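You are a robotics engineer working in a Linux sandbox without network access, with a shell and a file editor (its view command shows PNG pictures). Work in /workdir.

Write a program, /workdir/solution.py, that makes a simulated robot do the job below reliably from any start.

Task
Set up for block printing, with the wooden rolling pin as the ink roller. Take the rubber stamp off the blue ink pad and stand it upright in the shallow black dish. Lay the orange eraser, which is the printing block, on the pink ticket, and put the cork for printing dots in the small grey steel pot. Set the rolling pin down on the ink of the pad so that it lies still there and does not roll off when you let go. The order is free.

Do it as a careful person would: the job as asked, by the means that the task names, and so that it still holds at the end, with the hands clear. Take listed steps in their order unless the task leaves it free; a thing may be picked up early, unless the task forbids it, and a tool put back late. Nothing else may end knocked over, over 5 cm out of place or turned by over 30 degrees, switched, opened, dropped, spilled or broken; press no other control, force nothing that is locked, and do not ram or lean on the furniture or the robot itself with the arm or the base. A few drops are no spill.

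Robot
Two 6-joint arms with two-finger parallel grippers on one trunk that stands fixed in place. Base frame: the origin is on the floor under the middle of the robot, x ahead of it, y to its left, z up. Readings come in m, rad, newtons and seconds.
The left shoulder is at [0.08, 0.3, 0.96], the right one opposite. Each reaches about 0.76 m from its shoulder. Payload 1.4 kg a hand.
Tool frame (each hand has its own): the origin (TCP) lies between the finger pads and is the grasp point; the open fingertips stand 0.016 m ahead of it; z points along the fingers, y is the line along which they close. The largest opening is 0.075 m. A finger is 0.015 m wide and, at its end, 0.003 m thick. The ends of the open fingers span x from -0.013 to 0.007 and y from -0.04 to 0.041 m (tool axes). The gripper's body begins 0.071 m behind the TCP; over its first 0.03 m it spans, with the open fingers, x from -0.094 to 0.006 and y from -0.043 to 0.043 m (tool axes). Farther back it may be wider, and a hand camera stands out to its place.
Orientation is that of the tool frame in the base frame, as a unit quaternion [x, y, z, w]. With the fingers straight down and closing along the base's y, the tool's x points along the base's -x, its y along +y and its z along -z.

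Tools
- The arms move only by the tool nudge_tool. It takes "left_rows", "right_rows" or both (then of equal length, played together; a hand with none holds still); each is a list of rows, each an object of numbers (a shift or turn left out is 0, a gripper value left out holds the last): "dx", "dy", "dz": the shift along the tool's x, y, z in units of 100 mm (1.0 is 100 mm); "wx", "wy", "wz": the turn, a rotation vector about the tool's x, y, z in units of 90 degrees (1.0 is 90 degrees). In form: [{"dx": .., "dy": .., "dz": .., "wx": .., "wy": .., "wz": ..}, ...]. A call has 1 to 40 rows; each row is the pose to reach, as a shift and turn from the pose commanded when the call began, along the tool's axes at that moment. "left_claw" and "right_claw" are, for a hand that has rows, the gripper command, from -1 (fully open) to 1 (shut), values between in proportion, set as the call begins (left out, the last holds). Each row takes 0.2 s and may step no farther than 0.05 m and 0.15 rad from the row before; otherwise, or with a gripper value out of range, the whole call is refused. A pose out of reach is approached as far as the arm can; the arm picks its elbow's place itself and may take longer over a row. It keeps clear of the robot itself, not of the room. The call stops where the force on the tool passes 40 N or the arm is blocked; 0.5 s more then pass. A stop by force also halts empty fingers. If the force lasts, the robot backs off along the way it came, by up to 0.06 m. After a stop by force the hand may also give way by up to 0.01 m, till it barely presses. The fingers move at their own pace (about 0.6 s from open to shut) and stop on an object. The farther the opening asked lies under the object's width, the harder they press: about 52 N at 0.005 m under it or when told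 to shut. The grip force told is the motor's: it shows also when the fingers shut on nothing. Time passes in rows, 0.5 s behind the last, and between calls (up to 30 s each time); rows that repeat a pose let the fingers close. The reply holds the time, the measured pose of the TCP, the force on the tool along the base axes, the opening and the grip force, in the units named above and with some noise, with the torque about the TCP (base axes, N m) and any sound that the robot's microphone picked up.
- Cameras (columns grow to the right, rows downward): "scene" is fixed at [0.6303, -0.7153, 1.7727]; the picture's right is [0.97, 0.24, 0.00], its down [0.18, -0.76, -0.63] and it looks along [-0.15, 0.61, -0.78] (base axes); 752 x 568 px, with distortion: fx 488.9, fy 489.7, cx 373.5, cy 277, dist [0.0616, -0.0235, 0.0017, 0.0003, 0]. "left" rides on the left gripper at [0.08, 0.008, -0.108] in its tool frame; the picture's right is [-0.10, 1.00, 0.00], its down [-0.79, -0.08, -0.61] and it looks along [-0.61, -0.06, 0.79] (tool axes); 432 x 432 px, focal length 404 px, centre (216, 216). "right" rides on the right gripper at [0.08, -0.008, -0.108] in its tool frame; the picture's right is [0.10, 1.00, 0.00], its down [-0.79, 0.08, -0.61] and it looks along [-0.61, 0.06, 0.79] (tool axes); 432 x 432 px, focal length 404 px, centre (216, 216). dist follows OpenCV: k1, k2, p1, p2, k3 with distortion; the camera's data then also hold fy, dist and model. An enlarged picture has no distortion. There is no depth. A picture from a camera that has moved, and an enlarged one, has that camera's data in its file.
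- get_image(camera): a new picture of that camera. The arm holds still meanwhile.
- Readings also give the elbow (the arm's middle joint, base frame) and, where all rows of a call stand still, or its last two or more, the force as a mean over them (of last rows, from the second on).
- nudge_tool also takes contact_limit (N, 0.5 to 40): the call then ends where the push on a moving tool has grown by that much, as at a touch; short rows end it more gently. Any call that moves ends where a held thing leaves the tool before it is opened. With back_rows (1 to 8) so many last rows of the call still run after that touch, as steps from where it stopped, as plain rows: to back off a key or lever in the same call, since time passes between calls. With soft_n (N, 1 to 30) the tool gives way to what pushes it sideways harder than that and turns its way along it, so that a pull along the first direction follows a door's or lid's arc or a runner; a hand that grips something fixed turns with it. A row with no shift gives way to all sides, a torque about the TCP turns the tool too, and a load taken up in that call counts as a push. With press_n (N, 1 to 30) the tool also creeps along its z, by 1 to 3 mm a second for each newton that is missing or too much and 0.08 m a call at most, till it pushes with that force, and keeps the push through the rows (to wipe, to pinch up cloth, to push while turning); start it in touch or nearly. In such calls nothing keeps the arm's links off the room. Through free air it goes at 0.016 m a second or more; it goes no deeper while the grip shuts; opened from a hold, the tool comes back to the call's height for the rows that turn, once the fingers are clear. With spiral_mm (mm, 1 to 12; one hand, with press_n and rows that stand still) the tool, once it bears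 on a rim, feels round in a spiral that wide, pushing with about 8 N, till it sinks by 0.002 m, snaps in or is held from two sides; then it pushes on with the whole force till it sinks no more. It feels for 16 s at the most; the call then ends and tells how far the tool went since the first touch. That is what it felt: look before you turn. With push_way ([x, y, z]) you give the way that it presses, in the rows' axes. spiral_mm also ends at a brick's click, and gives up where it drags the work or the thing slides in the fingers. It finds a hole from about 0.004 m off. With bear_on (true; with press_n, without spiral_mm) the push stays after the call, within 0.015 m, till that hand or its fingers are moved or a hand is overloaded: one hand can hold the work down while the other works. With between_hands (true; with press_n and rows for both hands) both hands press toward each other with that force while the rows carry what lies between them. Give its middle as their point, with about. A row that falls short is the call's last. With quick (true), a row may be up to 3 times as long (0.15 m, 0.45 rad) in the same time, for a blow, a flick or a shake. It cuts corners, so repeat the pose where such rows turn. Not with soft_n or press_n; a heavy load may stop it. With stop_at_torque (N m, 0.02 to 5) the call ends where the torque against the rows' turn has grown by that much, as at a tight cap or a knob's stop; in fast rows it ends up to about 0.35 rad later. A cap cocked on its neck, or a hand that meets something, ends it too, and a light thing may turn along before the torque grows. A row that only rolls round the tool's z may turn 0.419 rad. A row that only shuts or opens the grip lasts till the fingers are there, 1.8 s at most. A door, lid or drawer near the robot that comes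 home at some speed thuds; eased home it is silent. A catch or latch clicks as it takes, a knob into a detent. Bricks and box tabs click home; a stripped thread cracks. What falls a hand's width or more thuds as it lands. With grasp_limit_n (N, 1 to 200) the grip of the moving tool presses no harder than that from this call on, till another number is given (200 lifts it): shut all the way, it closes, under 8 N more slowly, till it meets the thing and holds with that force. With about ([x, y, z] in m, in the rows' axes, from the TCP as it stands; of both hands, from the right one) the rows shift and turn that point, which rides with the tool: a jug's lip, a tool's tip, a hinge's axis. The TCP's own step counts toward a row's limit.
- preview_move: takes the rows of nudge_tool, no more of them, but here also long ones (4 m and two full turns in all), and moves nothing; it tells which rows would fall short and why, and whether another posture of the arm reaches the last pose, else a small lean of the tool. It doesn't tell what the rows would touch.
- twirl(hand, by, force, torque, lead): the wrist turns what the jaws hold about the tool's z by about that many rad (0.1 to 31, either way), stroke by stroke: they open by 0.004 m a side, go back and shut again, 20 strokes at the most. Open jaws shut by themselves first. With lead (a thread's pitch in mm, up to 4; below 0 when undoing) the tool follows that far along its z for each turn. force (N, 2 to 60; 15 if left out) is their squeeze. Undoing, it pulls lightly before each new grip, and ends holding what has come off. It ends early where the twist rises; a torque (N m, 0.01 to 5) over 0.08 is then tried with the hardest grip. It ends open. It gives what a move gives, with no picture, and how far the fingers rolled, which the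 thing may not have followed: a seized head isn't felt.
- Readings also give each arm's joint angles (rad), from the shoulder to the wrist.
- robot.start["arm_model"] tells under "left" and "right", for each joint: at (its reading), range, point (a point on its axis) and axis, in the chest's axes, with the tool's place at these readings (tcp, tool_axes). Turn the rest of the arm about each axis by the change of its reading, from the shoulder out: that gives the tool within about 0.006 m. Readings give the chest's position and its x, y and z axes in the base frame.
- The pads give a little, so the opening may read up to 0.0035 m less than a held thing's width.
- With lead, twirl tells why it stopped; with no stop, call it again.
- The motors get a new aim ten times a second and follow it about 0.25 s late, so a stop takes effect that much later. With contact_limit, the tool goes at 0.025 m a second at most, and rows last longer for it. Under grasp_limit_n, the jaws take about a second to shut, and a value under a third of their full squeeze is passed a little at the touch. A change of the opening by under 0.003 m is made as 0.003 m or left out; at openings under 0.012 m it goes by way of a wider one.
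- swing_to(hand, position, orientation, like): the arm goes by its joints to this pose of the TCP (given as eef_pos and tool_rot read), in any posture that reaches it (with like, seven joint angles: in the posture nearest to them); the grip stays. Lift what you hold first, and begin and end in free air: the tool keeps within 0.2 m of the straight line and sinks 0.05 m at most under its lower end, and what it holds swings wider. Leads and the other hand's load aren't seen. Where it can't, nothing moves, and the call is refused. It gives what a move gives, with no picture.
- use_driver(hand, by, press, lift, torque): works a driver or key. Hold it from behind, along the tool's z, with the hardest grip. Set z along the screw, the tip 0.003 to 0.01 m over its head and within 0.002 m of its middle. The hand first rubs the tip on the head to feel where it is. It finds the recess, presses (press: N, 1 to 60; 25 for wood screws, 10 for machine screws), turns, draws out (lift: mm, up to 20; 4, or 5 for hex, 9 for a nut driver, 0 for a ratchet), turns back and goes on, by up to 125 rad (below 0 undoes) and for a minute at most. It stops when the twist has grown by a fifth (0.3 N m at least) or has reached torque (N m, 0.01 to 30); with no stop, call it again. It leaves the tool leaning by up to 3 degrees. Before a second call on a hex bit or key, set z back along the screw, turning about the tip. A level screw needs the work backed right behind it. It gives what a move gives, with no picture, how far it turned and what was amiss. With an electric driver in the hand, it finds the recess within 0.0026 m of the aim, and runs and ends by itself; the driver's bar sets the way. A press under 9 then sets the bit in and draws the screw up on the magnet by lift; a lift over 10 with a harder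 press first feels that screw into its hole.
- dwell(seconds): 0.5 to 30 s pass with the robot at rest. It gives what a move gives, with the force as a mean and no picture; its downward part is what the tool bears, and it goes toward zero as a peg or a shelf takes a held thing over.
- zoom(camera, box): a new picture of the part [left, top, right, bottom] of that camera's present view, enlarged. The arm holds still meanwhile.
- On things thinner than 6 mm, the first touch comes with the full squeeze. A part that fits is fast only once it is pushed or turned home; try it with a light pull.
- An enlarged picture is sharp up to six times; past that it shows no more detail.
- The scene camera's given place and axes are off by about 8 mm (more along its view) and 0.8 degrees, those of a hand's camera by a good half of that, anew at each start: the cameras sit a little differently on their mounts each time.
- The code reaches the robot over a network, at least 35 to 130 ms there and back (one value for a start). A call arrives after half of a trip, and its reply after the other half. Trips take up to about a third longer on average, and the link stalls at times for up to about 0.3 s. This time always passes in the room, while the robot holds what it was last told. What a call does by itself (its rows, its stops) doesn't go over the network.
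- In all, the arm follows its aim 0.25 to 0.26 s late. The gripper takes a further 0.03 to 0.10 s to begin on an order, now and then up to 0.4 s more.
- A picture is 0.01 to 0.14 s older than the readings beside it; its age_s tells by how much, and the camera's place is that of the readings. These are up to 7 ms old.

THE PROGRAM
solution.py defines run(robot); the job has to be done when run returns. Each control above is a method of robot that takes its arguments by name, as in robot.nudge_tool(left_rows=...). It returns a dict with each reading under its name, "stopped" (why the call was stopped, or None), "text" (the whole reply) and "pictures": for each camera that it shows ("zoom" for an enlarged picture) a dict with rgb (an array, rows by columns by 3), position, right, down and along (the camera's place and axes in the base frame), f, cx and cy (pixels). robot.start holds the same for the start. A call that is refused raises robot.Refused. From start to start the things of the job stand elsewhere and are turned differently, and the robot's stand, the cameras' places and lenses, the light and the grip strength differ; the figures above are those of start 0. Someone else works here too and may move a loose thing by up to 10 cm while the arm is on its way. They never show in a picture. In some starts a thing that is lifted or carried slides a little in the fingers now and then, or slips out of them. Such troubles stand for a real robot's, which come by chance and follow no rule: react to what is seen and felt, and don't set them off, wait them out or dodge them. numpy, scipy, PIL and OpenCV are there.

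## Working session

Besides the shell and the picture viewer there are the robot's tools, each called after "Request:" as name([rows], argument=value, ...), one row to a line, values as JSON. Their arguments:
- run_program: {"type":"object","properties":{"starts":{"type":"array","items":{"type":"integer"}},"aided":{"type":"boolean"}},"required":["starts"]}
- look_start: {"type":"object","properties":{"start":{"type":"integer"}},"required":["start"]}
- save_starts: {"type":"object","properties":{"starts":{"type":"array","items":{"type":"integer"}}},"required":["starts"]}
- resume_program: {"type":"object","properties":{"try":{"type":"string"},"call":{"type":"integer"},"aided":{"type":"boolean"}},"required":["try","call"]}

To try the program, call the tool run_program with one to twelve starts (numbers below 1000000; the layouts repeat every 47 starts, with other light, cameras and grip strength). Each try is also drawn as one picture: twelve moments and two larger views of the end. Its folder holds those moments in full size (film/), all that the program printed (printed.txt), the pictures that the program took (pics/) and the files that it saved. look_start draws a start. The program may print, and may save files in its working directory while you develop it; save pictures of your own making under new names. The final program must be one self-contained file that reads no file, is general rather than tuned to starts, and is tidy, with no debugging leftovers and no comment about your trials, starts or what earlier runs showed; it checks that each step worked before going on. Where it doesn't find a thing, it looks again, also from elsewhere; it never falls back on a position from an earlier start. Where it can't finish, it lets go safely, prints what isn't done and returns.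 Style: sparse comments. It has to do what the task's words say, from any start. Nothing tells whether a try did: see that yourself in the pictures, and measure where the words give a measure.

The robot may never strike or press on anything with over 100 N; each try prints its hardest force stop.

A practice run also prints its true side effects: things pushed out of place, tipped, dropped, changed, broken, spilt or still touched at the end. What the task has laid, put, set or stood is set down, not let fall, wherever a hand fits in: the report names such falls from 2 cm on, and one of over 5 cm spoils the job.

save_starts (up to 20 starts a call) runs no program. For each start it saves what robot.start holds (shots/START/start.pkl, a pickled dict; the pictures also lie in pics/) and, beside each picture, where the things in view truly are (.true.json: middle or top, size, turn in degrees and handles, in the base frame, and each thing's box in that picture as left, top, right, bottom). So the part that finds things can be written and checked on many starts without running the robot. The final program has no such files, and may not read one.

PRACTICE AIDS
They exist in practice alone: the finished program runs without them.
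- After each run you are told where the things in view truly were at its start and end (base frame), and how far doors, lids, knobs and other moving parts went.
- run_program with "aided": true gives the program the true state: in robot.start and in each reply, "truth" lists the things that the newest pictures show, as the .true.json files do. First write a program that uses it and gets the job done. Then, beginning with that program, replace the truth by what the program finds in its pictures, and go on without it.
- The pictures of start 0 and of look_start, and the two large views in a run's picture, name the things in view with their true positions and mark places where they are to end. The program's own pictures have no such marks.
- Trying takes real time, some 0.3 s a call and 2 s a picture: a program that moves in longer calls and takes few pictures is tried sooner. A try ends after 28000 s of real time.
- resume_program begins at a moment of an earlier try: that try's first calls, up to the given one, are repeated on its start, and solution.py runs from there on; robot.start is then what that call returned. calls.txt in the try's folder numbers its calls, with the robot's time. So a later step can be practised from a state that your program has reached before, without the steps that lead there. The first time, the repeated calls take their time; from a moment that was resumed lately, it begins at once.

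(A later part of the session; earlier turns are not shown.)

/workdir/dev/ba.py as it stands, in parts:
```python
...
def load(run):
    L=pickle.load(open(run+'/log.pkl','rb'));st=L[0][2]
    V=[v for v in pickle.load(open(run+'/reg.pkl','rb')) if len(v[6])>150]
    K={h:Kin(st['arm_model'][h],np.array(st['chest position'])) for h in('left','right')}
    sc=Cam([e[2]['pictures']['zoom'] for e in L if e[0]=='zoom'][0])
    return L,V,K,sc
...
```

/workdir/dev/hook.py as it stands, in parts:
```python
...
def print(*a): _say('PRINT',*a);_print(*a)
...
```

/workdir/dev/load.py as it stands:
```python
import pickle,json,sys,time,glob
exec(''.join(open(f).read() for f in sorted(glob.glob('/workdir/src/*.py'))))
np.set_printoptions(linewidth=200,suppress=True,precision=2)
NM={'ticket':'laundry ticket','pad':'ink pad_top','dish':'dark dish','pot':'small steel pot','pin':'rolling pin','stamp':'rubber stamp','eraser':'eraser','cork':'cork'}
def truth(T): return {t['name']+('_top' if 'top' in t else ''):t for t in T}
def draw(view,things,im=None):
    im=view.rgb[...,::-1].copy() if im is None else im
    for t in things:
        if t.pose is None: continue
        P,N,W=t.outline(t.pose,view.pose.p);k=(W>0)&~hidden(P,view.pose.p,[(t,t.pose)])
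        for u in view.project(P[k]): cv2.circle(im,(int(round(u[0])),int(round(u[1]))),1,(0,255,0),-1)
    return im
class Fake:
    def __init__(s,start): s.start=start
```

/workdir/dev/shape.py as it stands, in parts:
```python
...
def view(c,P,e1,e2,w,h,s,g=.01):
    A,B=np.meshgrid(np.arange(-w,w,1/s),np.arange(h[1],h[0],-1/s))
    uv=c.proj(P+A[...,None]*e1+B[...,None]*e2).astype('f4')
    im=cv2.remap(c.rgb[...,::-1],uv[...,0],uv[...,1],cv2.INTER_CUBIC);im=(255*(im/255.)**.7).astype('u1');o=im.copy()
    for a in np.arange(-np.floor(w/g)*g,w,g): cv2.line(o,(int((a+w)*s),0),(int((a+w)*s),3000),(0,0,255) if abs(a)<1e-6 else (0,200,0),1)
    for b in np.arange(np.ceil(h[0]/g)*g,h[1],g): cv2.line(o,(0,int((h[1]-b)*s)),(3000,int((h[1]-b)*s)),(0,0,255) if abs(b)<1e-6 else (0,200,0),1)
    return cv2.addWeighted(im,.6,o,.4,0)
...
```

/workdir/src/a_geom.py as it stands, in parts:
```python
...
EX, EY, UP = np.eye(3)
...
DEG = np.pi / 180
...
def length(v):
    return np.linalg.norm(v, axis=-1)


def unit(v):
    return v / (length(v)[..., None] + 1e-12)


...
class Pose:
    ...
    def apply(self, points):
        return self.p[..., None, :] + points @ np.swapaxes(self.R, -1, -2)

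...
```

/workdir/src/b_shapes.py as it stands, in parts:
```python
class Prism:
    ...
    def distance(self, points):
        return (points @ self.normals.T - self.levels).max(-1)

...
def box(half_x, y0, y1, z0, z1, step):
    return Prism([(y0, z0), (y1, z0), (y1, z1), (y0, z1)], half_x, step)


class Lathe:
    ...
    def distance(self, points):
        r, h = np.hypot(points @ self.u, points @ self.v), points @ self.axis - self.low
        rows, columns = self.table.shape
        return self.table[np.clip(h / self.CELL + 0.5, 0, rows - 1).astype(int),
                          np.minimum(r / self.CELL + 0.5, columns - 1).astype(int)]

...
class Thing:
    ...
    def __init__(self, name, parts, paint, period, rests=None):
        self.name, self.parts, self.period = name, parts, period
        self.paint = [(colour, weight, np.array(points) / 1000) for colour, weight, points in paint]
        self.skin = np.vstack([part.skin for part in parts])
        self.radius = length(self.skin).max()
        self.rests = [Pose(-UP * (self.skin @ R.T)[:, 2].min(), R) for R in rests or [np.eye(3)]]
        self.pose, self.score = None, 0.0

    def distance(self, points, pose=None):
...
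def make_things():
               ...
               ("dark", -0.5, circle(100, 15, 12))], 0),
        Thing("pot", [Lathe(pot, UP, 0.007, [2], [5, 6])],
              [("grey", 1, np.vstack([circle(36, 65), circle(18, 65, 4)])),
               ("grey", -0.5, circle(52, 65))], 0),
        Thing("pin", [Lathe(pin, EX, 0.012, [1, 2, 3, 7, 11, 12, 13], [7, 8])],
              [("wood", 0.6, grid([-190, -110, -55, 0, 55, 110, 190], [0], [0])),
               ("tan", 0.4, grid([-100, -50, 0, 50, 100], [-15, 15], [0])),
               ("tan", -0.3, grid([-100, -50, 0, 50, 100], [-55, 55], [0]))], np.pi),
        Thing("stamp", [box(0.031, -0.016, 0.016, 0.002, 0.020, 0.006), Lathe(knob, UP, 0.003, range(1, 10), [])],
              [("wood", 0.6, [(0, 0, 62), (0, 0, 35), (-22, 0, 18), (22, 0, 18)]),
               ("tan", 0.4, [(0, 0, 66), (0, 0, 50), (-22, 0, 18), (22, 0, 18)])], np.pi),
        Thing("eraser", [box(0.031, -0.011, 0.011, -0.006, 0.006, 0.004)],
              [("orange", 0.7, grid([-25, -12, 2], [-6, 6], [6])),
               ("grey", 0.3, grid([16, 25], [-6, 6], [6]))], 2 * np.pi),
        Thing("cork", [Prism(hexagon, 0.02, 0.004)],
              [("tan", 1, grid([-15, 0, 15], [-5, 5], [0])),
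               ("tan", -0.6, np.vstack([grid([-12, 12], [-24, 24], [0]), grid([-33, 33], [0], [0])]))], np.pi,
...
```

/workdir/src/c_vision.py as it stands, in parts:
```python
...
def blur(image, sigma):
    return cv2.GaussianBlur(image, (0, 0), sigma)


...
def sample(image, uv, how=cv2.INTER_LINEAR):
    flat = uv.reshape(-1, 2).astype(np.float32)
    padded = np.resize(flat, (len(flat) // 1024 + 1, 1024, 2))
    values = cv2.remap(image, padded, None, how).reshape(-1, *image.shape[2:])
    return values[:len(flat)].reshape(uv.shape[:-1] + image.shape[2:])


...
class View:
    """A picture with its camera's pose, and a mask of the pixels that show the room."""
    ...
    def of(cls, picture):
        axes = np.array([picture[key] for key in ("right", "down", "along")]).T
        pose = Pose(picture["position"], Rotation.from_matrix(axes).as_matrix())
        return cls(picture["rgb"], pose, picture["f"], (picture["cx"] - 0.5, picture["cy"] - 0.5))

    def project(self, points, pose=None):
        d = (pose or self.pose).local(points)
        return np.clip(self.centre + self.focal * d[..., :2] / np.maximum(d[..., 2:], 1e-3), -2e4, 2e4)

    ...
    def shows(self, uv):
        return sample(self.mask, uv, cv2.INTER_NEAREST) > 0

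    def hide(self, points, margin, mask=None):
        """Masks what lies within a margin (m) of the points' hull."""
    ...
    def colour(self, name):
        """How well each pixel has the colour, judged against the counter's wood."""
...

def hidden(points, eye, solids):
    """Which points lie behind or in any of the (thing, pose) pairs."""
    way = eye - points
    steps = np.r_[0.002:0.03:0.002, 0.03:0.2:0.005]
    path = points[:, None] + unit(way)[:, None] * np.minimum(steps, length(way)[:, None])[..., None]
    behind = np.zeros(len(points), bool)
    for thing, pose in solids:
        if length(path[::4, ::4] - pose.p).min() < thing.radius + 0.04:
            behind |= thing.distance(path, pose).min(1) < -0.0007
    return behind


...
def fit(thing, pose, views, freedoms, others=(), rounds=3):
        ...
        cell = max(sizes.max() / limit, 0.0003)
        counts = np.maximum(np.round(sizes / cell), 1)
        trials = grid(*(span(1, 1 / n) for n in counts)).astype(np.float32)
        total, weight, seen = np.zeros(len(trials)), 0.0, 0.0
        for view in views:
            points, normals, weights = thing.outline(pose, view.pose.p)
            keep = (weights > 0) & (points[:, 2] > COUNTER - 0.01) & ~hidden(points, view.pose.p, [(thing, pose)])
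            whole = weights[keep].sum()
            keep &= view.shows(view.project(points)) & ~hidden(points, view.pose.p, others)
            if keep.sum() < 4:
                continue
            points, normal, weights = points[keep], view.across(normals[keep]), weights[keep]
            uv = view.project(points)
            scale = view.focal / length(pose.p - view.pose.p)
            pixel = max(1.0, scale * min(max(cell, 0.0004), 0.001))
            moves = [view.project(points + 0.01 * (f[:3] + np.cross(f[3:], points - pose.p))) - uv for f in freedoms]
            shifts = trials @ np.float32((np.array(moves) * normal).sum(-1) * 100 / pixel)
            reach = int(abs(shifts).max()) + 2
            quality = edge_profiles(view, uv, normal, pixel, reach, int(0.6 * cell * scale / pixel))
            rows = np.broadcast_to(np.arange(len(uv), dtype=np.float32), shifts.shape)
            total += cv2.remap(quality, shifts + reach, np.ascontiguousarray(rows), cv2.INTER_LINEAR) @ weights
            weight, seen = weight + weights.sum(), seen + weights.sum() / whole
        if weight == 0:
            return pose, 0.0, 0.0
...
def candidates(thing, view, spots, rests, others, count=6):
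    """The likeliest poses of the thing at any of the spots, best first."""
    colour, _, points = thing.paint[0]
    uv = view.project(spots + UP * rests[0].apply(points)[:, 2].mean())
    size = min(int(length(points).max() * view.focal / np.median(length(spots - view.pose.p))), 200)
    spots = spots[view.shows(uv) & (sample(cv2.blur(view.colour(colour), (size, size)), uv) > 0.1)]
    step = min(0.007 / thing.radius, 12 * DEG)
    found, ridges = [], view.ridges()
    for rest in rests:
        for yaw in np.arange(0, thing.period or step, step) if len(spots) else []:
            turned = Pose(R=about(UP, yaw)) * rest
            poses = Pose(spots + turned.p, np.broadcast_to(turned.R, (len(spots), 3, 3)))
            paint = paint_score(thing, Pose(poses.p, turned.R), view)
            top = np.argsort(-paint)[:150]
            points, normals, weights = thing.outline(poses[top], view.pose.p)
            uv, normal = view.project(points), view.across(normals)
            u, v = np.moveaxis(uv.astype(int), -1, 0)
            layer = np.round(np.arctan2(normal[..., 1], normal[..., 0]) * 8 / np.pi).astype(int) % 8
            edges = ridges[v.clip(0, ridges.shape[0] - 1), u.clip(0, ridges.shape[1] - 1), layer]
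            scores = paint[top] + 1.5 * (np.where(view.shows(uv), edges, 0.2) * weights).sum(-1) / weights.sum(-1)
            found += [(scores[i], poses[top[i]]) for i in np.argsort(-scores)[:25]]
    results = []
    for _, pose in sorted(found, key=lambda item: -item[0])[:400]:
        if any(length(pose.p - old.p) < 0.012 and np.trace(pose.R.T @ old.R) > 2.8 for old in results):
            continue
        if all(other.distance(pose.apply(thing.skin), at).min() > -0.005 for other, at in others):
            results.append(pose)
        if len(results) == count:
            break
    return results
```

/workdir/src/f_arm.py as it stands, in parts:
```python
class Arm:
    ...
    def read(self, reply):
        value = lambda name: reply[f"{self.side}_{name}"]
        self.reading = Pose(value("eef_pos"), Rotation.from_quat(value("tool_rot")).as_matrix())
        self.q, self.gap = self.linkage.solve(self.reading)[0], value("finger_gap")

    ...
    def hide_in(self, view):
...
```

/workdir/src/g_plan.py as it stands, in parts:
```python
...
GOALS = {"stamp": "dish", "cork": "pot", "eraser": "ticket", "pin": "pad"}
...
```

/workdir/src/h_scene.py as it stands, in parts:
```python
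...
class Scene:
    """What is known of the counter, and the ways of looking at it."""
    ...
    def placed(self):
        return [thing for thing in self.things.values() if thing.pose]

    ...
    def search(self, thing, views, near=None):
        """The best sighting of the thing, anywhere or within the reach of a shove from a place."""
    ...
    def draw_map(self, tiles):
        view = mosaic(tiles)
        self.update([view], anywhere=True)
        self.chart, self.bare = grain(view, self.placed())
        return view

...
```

View /workdir/dev/s1.png

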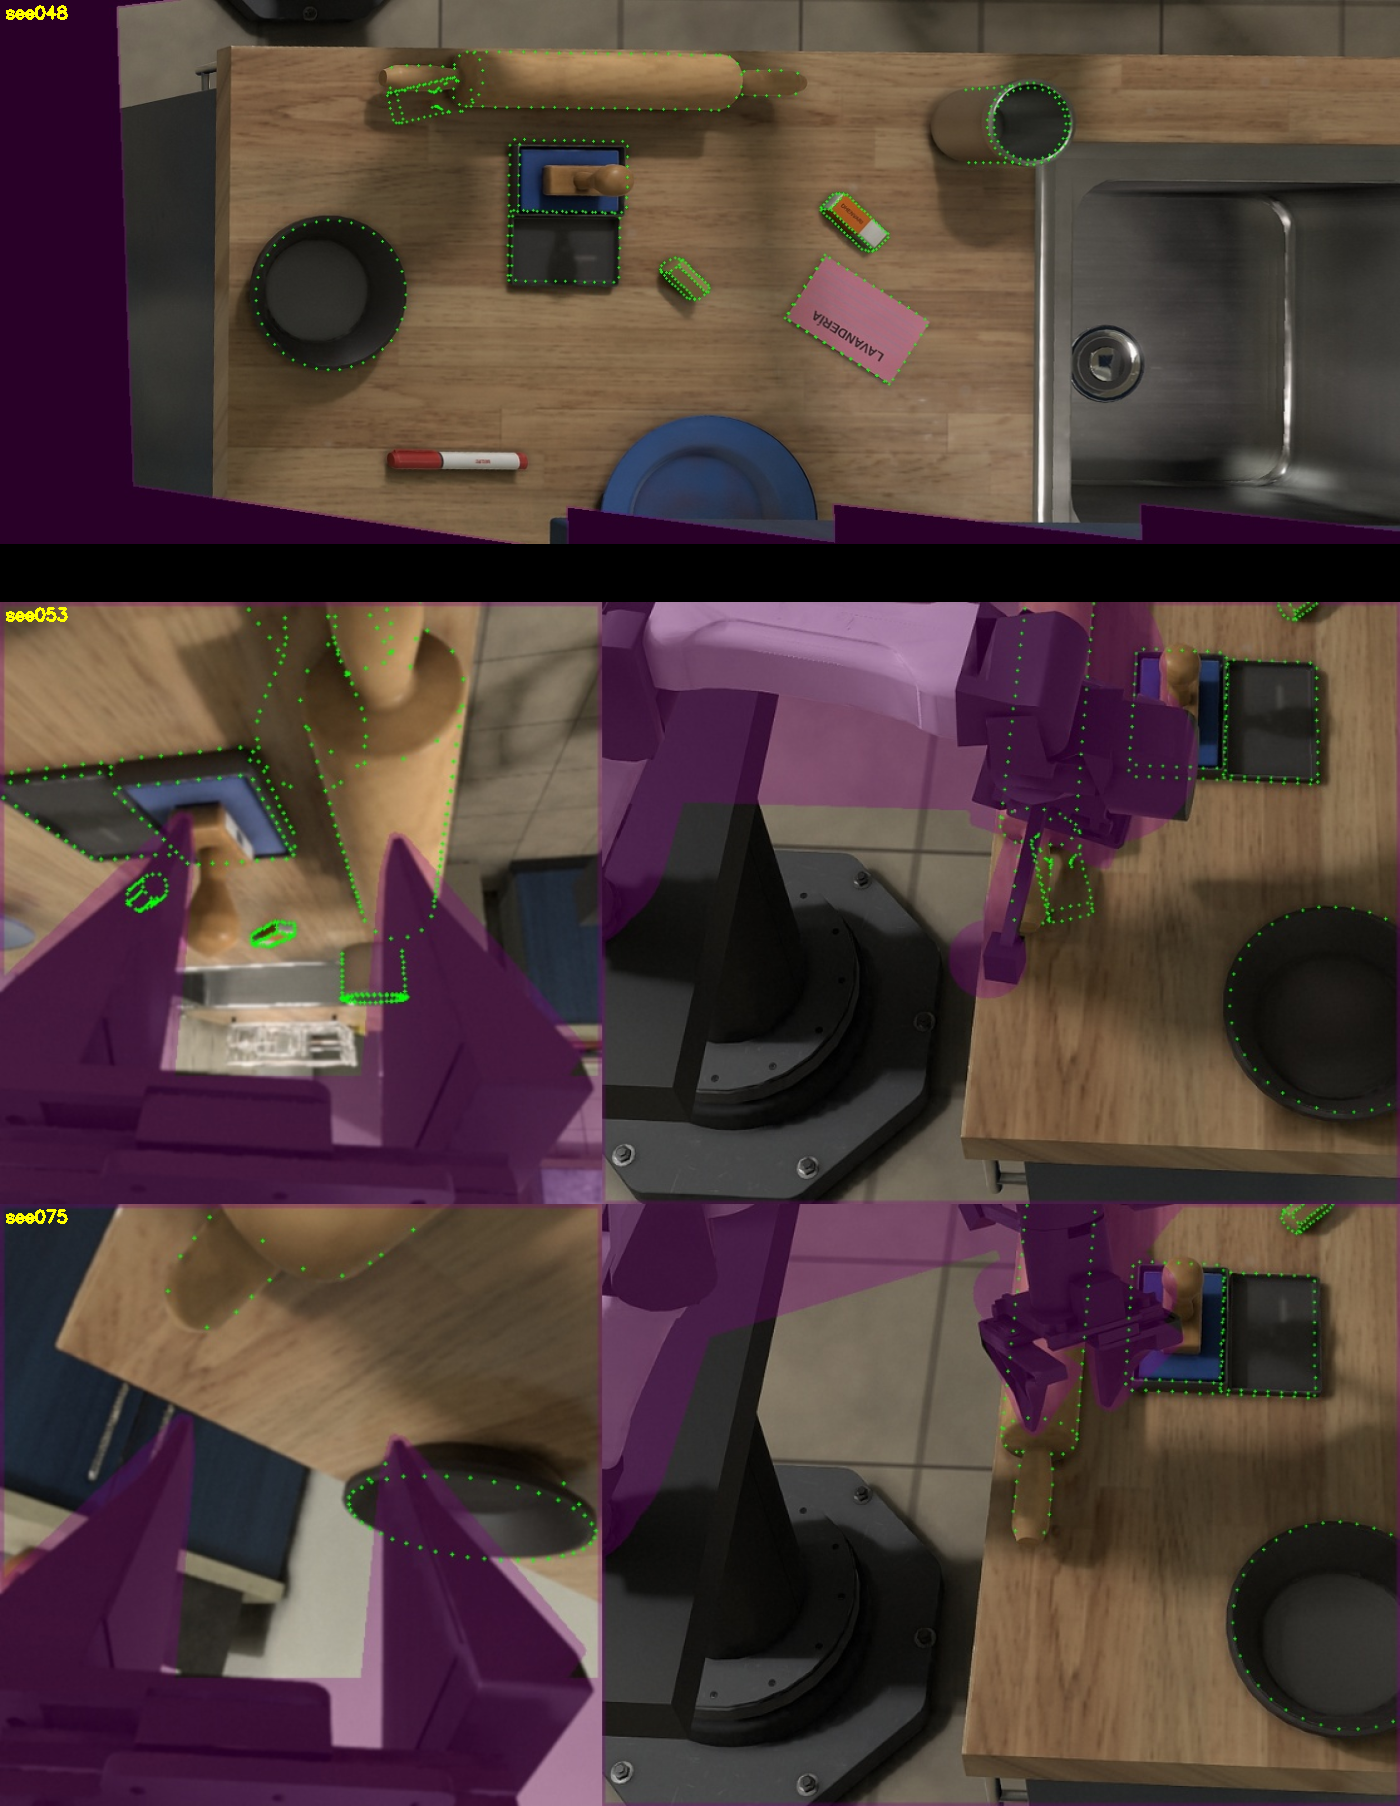

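View /workdir/dev/s.png

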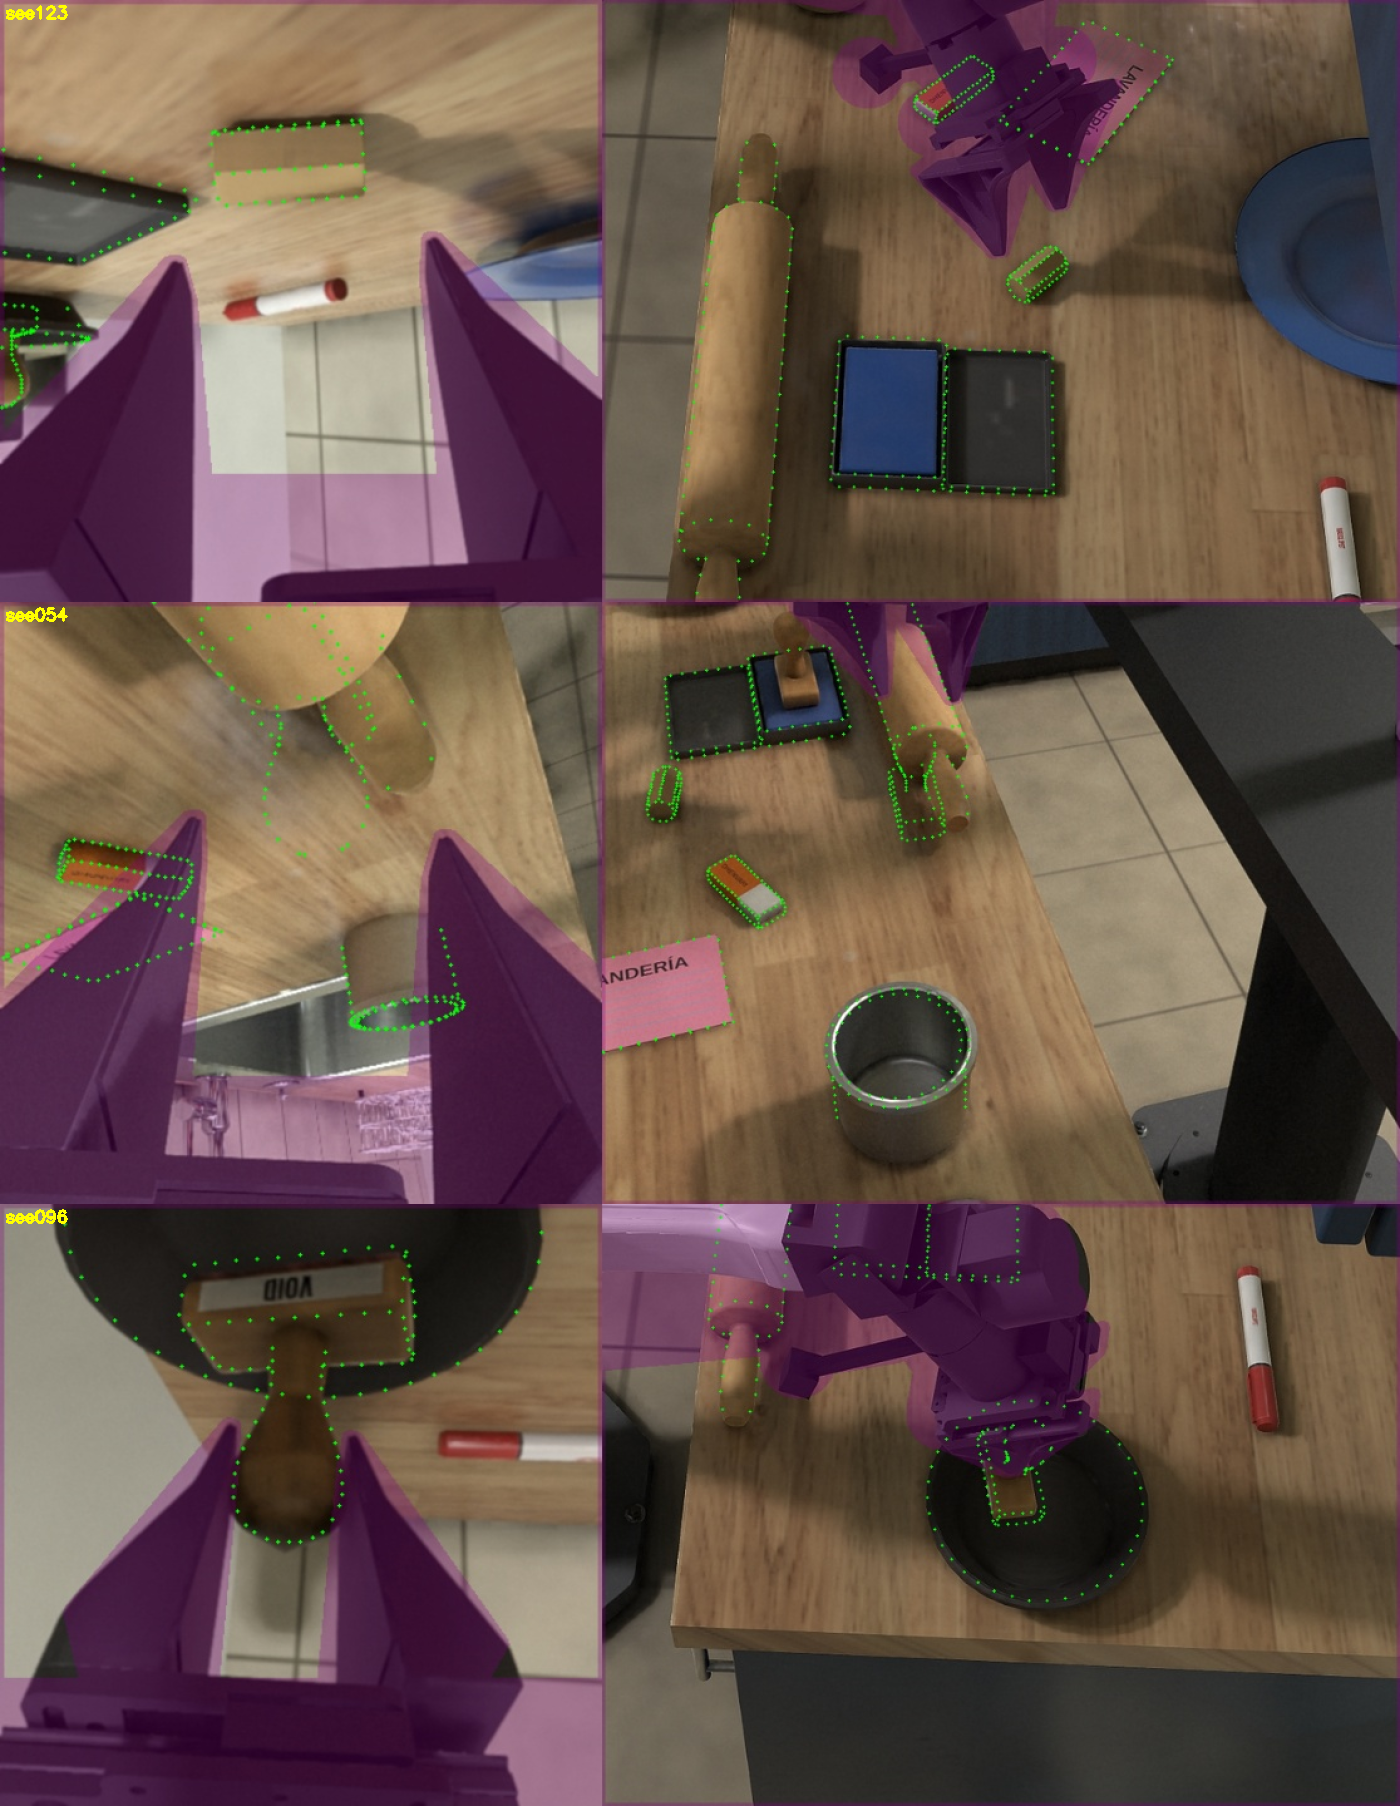

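```bash
cd /workdir; python3 - <<'E'
import json
for s in (3,5):
    for t in json.load(open(f'shots/{s}/pics/000_scene.true.json'))['things']:
        print(s,{k:v for k,v in t.items() if k!='box'})
    break
E
python3 - <<'E'
exec(open('/workdir/dev/load.py').read())
rows=[]
for s in range(47):
    T=truth(json.load(open(f'/workdir/shots/{s}/pics/000_scene.true.json'))['things'])
    rows.append([T[NM[n] if n!='pad' else 'rubber stamp']['centre'][:2] for n in NM])
rows=np.array(rows)
for i,n in enumerate(NM): print(n,rows[:,i].min(0),rows[:,i].max(0))
for s in (26,45,0,4,11,13,29,32,35,42,44):
    T=truth(json.load(open(f'/workdir/shots/{s}/pics/000_scene.true.json'))['things']);e=T['eraser'];c=np.array(e['centre'][:2])
    print(s,c,e['yaw'],[ (round(length(c-[.08,y]),3),round(np.arctan2(c[1]-y,c[0]-.08)/DEG)) for y in (.3,-.3)],'ticket',T['laundry ticket']['centre'][:2])
E
```

```text
3 {'name': 'rubber stamp', 'centre': [0.514, -0.139, 0.963], 'size': [0.062, 0.032, 0.078], 'yaw': -90.0, 'tilt': 0, 'foot_top_z': [0.924, 1.002], 'handles': [[0.514, -0.139, 0.985]]}
3 {'name': 'dark dish', 'centre': [0.629, -0.391, 0.926], 'size': [0.15, 0.15, 0.032], 'yaw': -51.0, 'tilt': 0, 'foot_top_z': [0.91, 0.942]}
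3 {'name': 'eraser', 'centre': [0.552, 0.158, 0.916], 'size': [0.062, 0.022, 0.012], 'yaw': 49.0, 'tilt': 0, 'foot_top_z': [0.91, 0.922]}
3 {'name': 'laundry ticket', 'centre': [0.654, 0.166, 0.911], 'size': [0.127, 0.076, 0.002], 'yaw': -122.0, 'tilt': 0, 'foot_top_z': [0.91, 0.912]}
3 {'name': 'cork', 'centre': [0.613, -0.019, 0.921], 'size': [0.019, 0.04, 0.022], 'yaw': 135.0, 'tilt': 0, 'foot_top_z': [0.91, 0.932]}
3 {'name': 'small steel pot', 'centre': [0.453, 0.275, 0.943], 'size': [0.08, 0.08, 0.065], 'yaw': -32.0, 'tilt': 0, 'foot_top_z': [0.91, 0.975]}
3 {'name': 'rolling pin', 'centre': [0.413, -0.128, 0.938], 'size': [0.42, 0.055, 0.055], 'yaw': -90.0, 'tilt': 0, 'foot_top_z': [0.91, 0.965], 'handles': [[0.414, 0.042, 0.938], [0.412, -0.298, 0.938]]}
3 {'name': 'ink pad', 'top': [0.514, -0.139, 0.924], 'size': [0.096, 0.058], 'yaw': -90.0}
3 {'name': 'ink pad', 'centre': [0.55, -0.139, 0.918], 'size': [0.11, 0.144, 0.016], 'yaw': -90.0, 'tilt': 0, 'foot_top_z': [0.91, 0.926]}
ticket [0.52 0.01] [0.68 0.43]
pad [ 0.51 -0.29] [0.59 0.12]
dish [ 0.55 -0.46] [ 0.69 -0.13]
pot [0.41 0.08] [0.57 0.49]
pin [ 0.4  -0.27] [0.5 0.2]
stamp [ 0.51 -0.29] [0.59 0.12]
eraser [ 0.51 -0.21] [0.75 0.25]
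cork [ 0.4  -0.16] [0.66 0.26]
26 [ 0.7  -0.02] -59.0 [(np.float64(0.701), -27), (np.float64(0.682), 24)] ticket [0.641, 0.232]
45 [ 0.75 -0.05] 7.0 [(np.float64(0.758), -27), (np.float64(0.719), 21)] ticket [0.636, 0.238]
0 [ 0.69 -0.05] 161.0 [(np.float64(0.705), -29), (np.float64(0.664), 22)] ticket [0.609, 0.122]
4 [0.74 0.16] 5.0 [(np.float64(0.677), -12), (np.float64(0.805), 35)] ticket [0.592, 0.195]
11 [ 0.67 -0.03] 132.0 [(np.float64(0.674), -29), (np.float64(0.646), 25)] ticket [0.609, 0.112]
13 [ 0.72 -0.21] -108.0 [(np.float64(0.815), -39), (np.float64(0.644), 8)] ticket [0.664, 0.07]
29 [0.66 0.11] -101.0 [(np.float64(0.613), -18), (np.float64(0.715), 35)] ticket [0.665, 0.242]
32 [0.72 0.21] 82.0 [(np.float64(0.643), -8), (np.float64(0.817), 39)] ticket [0.622, 0.4]
35 [ 0.7  -0.16] 40.0 [(np.float64(0.772), -37), (np.float64(0.634), 13)] ticket [0.681, 0.099]
42 [ 0.7  -0.17] 133.0 [(np.float64(0.781), -37), (np.float64(0.635), 12)] ticket [0.659, 0.022]
44 [0.7  0.13] 102.0 [(np.float64(0.646), -15), (np.float64(0.76), 35)] ticket [0.572, 0.254]
```

```bash
cd /workdir; python3 - <<'E'
import re
def sub(f,a,b,n=1):
    s=open(f).read();assert s.count(a)>=1,(f,a);open(f,'w').write(s.replace(a,b) if n==0 else s.replace(a,b,n))
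sub('src/b_shapes.py','box(0.031, -0.016, 0.016, 0.002, 0.020, 0.006)','box(0.031, -0.016, 0.016, 0, 0.020, 0.006)')
sub('src/b_shapes.py','''        self.pose, self.score = None, 0.0
''','''        self.tan = any(colour == "tan" for colour, _, _ in paint)
        self.pose, self.score = None, 0.0
''')
sub('src/c_vision.py','''def hidden(points, eye, solids):
    """Which points lie behind or in any of the (thing, pose) pairs."""
    way = eye - points
    steps = np.r_[0.002:0.03:0.002, 0.03:0.2:0.005]
    path = points[:, None] + unit(way)[:, None] * np.minimum(steps, length(way)[:, None])[..., None]
    behind = np.zeros(len(points), bool)
    for thing, pose in solids:
        if length(path[::4, ::4] - pose.p).min() < thing.radius + 0.04:
            behind |= thing.distance(path, pose).min(1) < -0.0007
    return behind
''','''def hidden(points, eye, solids, way=1, margin=-0.0007):
    """Which points lie behind (way -1: before) or in any of the (thing, pose) pairs."""
    sight = eye - points
    steps = way * np.r_[0.002:0.03:0.002, 0.03:0.2:0.005]
    path = points[:, None] + unit(sight)[:, None] * np.minimum(steps, length(sight)[:, None])[..., None]
    behind = np.zeros(len(points), bool)
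    for thing, pose in solids:
        if length(path[::4, ::4] - pose.p).min() < thing.radius + 0.04:
            behind |= thing.distance(path, pose).min(1) < margin
    return behind


def covered(thing, points, eye, others):
    """Which of the thing's points are hidden, or could be mistaken for a thing of like colour behind."""
    alike = [(other, pose) for other, pose in others if other.tan and thing.tan and other.radius > thing.radius]
    return hidden(points, eye, others) | hidden(points, eye, alike, -1, 0.003)
''')
sub('src/c_vision.py','keep &= view.shows(view.project(points)) & ~hidden(points, view.pose.p, others)','keep &= view.shows(view.project(points)) & ~covered(thing, points, view.pose.p, others)')
sub('src/c_vision.py','''            uv = view.project(points)
            solids = others + [(thing, pose)] * (weight < 0)
            values += list(sample(view.colour(colour), uv)[view.shows(uv) & ~hidden(points, view.pose.p, solids)])
''','''            uv = view.project(points)
            shown = view.shows(uv) & ~covered(thing, points, view.pose.p, others + [(thing, pose)] * (weight < 0))
            values += list(sample(view.colour(colour), uv)[shown])
''')
sub('src/c_vision.py','''    colour, _, points = thing.paint[0]
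    uv = view.project(spots + UP * rests[0].apply(points)[:, 2].mean())
    size = min(int(length(points).max() * view.focal / np.median(length(spots - view.pose.p))), 200)
    spots = spots[view.shows(uv) & (sample(cv2.blur(view.colour(colour), (size, size)), uv) > 0.1)]
''','''    colour, _, points = thing.paint[0]
    middles = spots + UP * rests[0].apply(points)[:, 2].mean()
    uv = view.project(middles)
    size = min(int(length(points).max() * view.focal / np.median(length(spots - view.pose.p))), 200)
    likely = view.shows(uv) & (sample(cv2.blur(view.colour(colour), (size, size)), uv) > 0.1)
    if likely.any() and thing.radius < 0.04:
        likely[likely] = ~covered(thing, middles[likely], view.pose.p, others)
    spots = spots[likely]
''')
sub('src/c_vision.py','''        if all(other.distance(pose.apply(thing.skin), at).min() > -0.005 for other, at in others):
            results.append(pose)
''','''        skin = pose.apply(thing.skin)
        if all(other.distance(skin, at).min() > -0.005 for other, at in others):
            if covered(thing, skin[::7], view.pose.p, others).mean() < 0.6 or not thing.tan:
                results.append(pose)
''')
E
cat > dev/tsee.py <<'E'
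# offline survey test on logged runs: true score and best false score for each thing
exec(open('/workdir/dev/load.py').read())
import os
def first_tiles(d):
    L=pickle.load(open(d+'/log.pkl','rb'));z=[i for i,(n,k,r) in enumerate(L) if n=='zoom'][:4]
    S=Scene(Fake(L[0][2]));last=[r for n,k,r in L[:z[0]] if 'left_eef_pos' in r][-1]
    for a in S.arms:a.read(last)
    tiles=[View.of(L[i][2]['pictures']['zoom']) for i in z]
    for t in tiles:
        for a in S.arms:a.hide_in(t)
    return S,tiles
if __name__=='__main__':
  for d in sys.argv[1:]:
    s=int(d.split('start')[-1]);T=truth(json.load(open(f'/workdir/shots/{s%47}/pics/000_scene.true.json'))['things'])
    S,tiles=first_tiles(d);t0=time.time();v=S.draw_map(tiles);o=f'{s:3d} {time.time()-t0:.0f}s'
    for n,t in S.things.items():
        c=np.array(T[NM[n] if n!='pad' else 'rubber stamp']['centre'])
        if not t.pose:o+=f' {n[:3]} LOST';continue
        e=length((t.pose.p-c)[:2]);o+=f' {n[:3]} {t.score:.2f}'+(f'!{e*1e3:.0f}' if e>.03 else '')
        if n in GOALS:
            m=v.mask.copy();v.hide(t.pose.apply(t.skin),.004);f=S.search(t,[v]);v.mask=m;o+=f'/{f.score:.2f}'
    print(o,flush=True)
E
ls runs/*/log.pkl; python3 dev/tsee.py runs/009* runs/010* runs/011*
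```

```text
runs/007_start6/log.pkl
runs/008_start12/log.pkl
runs/008_start26/log.pkl
runs/008_start3/log.pkl
runs/009_start13/log.pkl
runs/009_start2/log.pkl
runs/009_start31/log.pkl
runs/009_start4/log.pkl
runs/009_start45/log.pkl
runs/009_start5/log.pkl
runs/009_start50/log.pkl
runs/009_start9/log.pkl
runs/010_start12/log.pkl
runs/010_start3/log.pkl
runs/011_start3/log.pkl
runs/011_start5/log.pkl
runs/011_start9/log.pklTraceback (most recent call last):
  File "/workdir/dev/tsee.py", line 15, in <module>
    S,tiles=first_tiles(d);t0=time.time();v=S.draw_map(tiles);o=f'{s:3d} {time.time()-t0:.0f}s'
            ~~~~~~~~~~~^^^
  File "/workdir/dev/tsee.py", line 5, in first_tiles
    L=pickle.load(open(d+'/log.pkl','rb'));z=[i for i,(n,k,r) in enumerate(L) if n=='zoom'][:4]
                                                      ^^^^^^^
ValueError: too many values to unpack (expected 3)
```

```bash
cd /workdir; python3 - <<'E'
import pickle
L=pickle.load(open('runs/009_start2/log.pkl','rb'));print(len(L),[len(x) for x in L[:3]],[type(y) for y in L[1]],[x[0] for x in L][:16])
L=pickle.load(open('runs/010_start3/log.pkl','rb'));print(len(L),[len(x) for x in L[:3]],[type(y) for y in L[1]],[x[0] for x in L][:16])
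E
sed -i 's/L=pickle.load(open(d+.\/log.pkl.,.rb.));/L=[x[:3] for x in pickle.load(open(d+"\/log.pkl","rb"))];/' dev/tsee.py;  python3 dev/tsee.py runs/009* runs/010* runs/011*
```

```text
39 [3, 4, 4] [<class 'str'>, <class 'dict'>, <class 'dict'>, <class 'dict'>] ['start', 'nudge_tool', 'nudge_tool', 'nudge_tool', 'nudge_tool', 'zoom', 'zoom', 'zoom', 'zoom', 'nudge_tool', 'nudge_tool', 'get_image', 'nudge_tool', 'get_image', 'nudge_tool', 'get_image']
209 [3, 3, 3] [<class 'str'>, <class 'dict'>, <class 'dict'>] ['start', 'nudge_tool', 'note', 'nudge_tool', 'note', 'swing_to', 'nudge_tool', 'note', 'nudge_tool', 'note', 'swing_to', 'zoom', 'zoom', 'zoom', 'zoom', 'nudge_tool']
 13 4s tic 0.80 pad 0.60 dis 0.75 pot 0.66 pin 0.59/0.45 sta 0.63/0.56 era 0.86/0.29 cor 0.69/0.51
  2 4s tic 0.87!37 pad 0.82!50 dis 0.82!63 pot 0.68!33 pin 0.71!53/0.46 sta 0.64!48/0.60 era 0.77!47/0.24 cor 0.63!44/0.42
 31 4s tic 0.88 pad 0.75 dis 0.69!34 pot 0.71 pin 0.72!31/0.43 sta 0.51!172/0.50 era 0.76/0.29 cor 0.59/0.57
  4 4s tic 0.94 pad 0.64 dis 0.77 pot 0.66 pin 0.78/0.52 sta 0.59!161/0.39 era 0.62/0.00 cor 0.50!234/0.40
 45 4s tic 0.91 pad 0.75 dis 0.67 pot 0.67 pin 0.63/0.48 sta 0.64/0.52 era 0.86/0.19 cor 0.67/0.40
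  5 4s tic 0.73 pad 0.63!31 dis 0.68!48 pot 0.68 pin 0.56/0.50 sta 0.50!130/0.51 era 0.88/0.34 cor 0.66/0.48
 50 4s tic 0.72!35 pad 0.75 dis 0.75 pot 0.60!46 pin 0.52/0.53 sta 0.55!41/0.51 era 0.87!35/0.27 cor 0.68/0.41
  9 4s tic 0.92 pad 0.75 dis 0.72 pot 0.67 pin 0.53/0.53 sta LOST era 0.75/0.34 cor 0.61/0.44
 12 4s tic 0.89 pad 0.74!32 dis 0.86!44 pot 0.66 pin 0.73!35/0.51 sta 0.65!34/0.54 era 0.79!32/0.36 cor 0.65/0.52
  3 4s tic 0.94 pad 0.69 dis 0.77 pot 0.68!30 pin 0.73/0.55 sta 0.65/0.58 era 0.86/0.22 cor 0.70/0.45
  3 4s tic 0.94 pad 0.69 dis 0.78 pot 0.68 pin 0.73/0.54 sta 0.65/0.59 era 0.86/0.22 cor 0.70/0.45
  5 4s tic 0.73 pad 0.63!31 dis 0.68!49 pot 0.68 pin 0.56/0.50 sta 0.52!153/0.50 era 0.88/0.32 cor 0.66/0.47
  9 4s tic 0.91 pad 0.76 dis 0.70 pot 0.68 pin 0.52/0.51 sta 0.50!168/0.55 era 0.75/0.34 cor 0.63/0.44
```

```bash
cd /workdir; cat > dev/tsee2.py <<'E'
exec(open('/workdir/dev/tsee.py').read().split("if __name__")[0])
ims=[]
for d in sys.argv[1:]:
    S,tiles=first_tiles(d);v=S.draw_map(tiles)
    c=v.project(S.things['pad'].pose.p[None])[0].astype(int)
    im=draw(v,S.placed());x0=max(c[0]-300,0);sl=np.s_[60:420,x0:x0+600]
    tan=cv2.cvtColor(np.uint8(v.colour('tan')*255),cv2.COLOR_GRAY2BGR)
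    ims.append(np.hstack([v.rgb[...,::-1][sl],im[sl],tan[sl]]))
cv2.imwrite('dev/s.png',np.vstack(ims))
E
python3 dev/tsee2.py runs/009_start31 runs/009_start4 runs/009_start5 runs/009_start9
```

```text
(no output)
```

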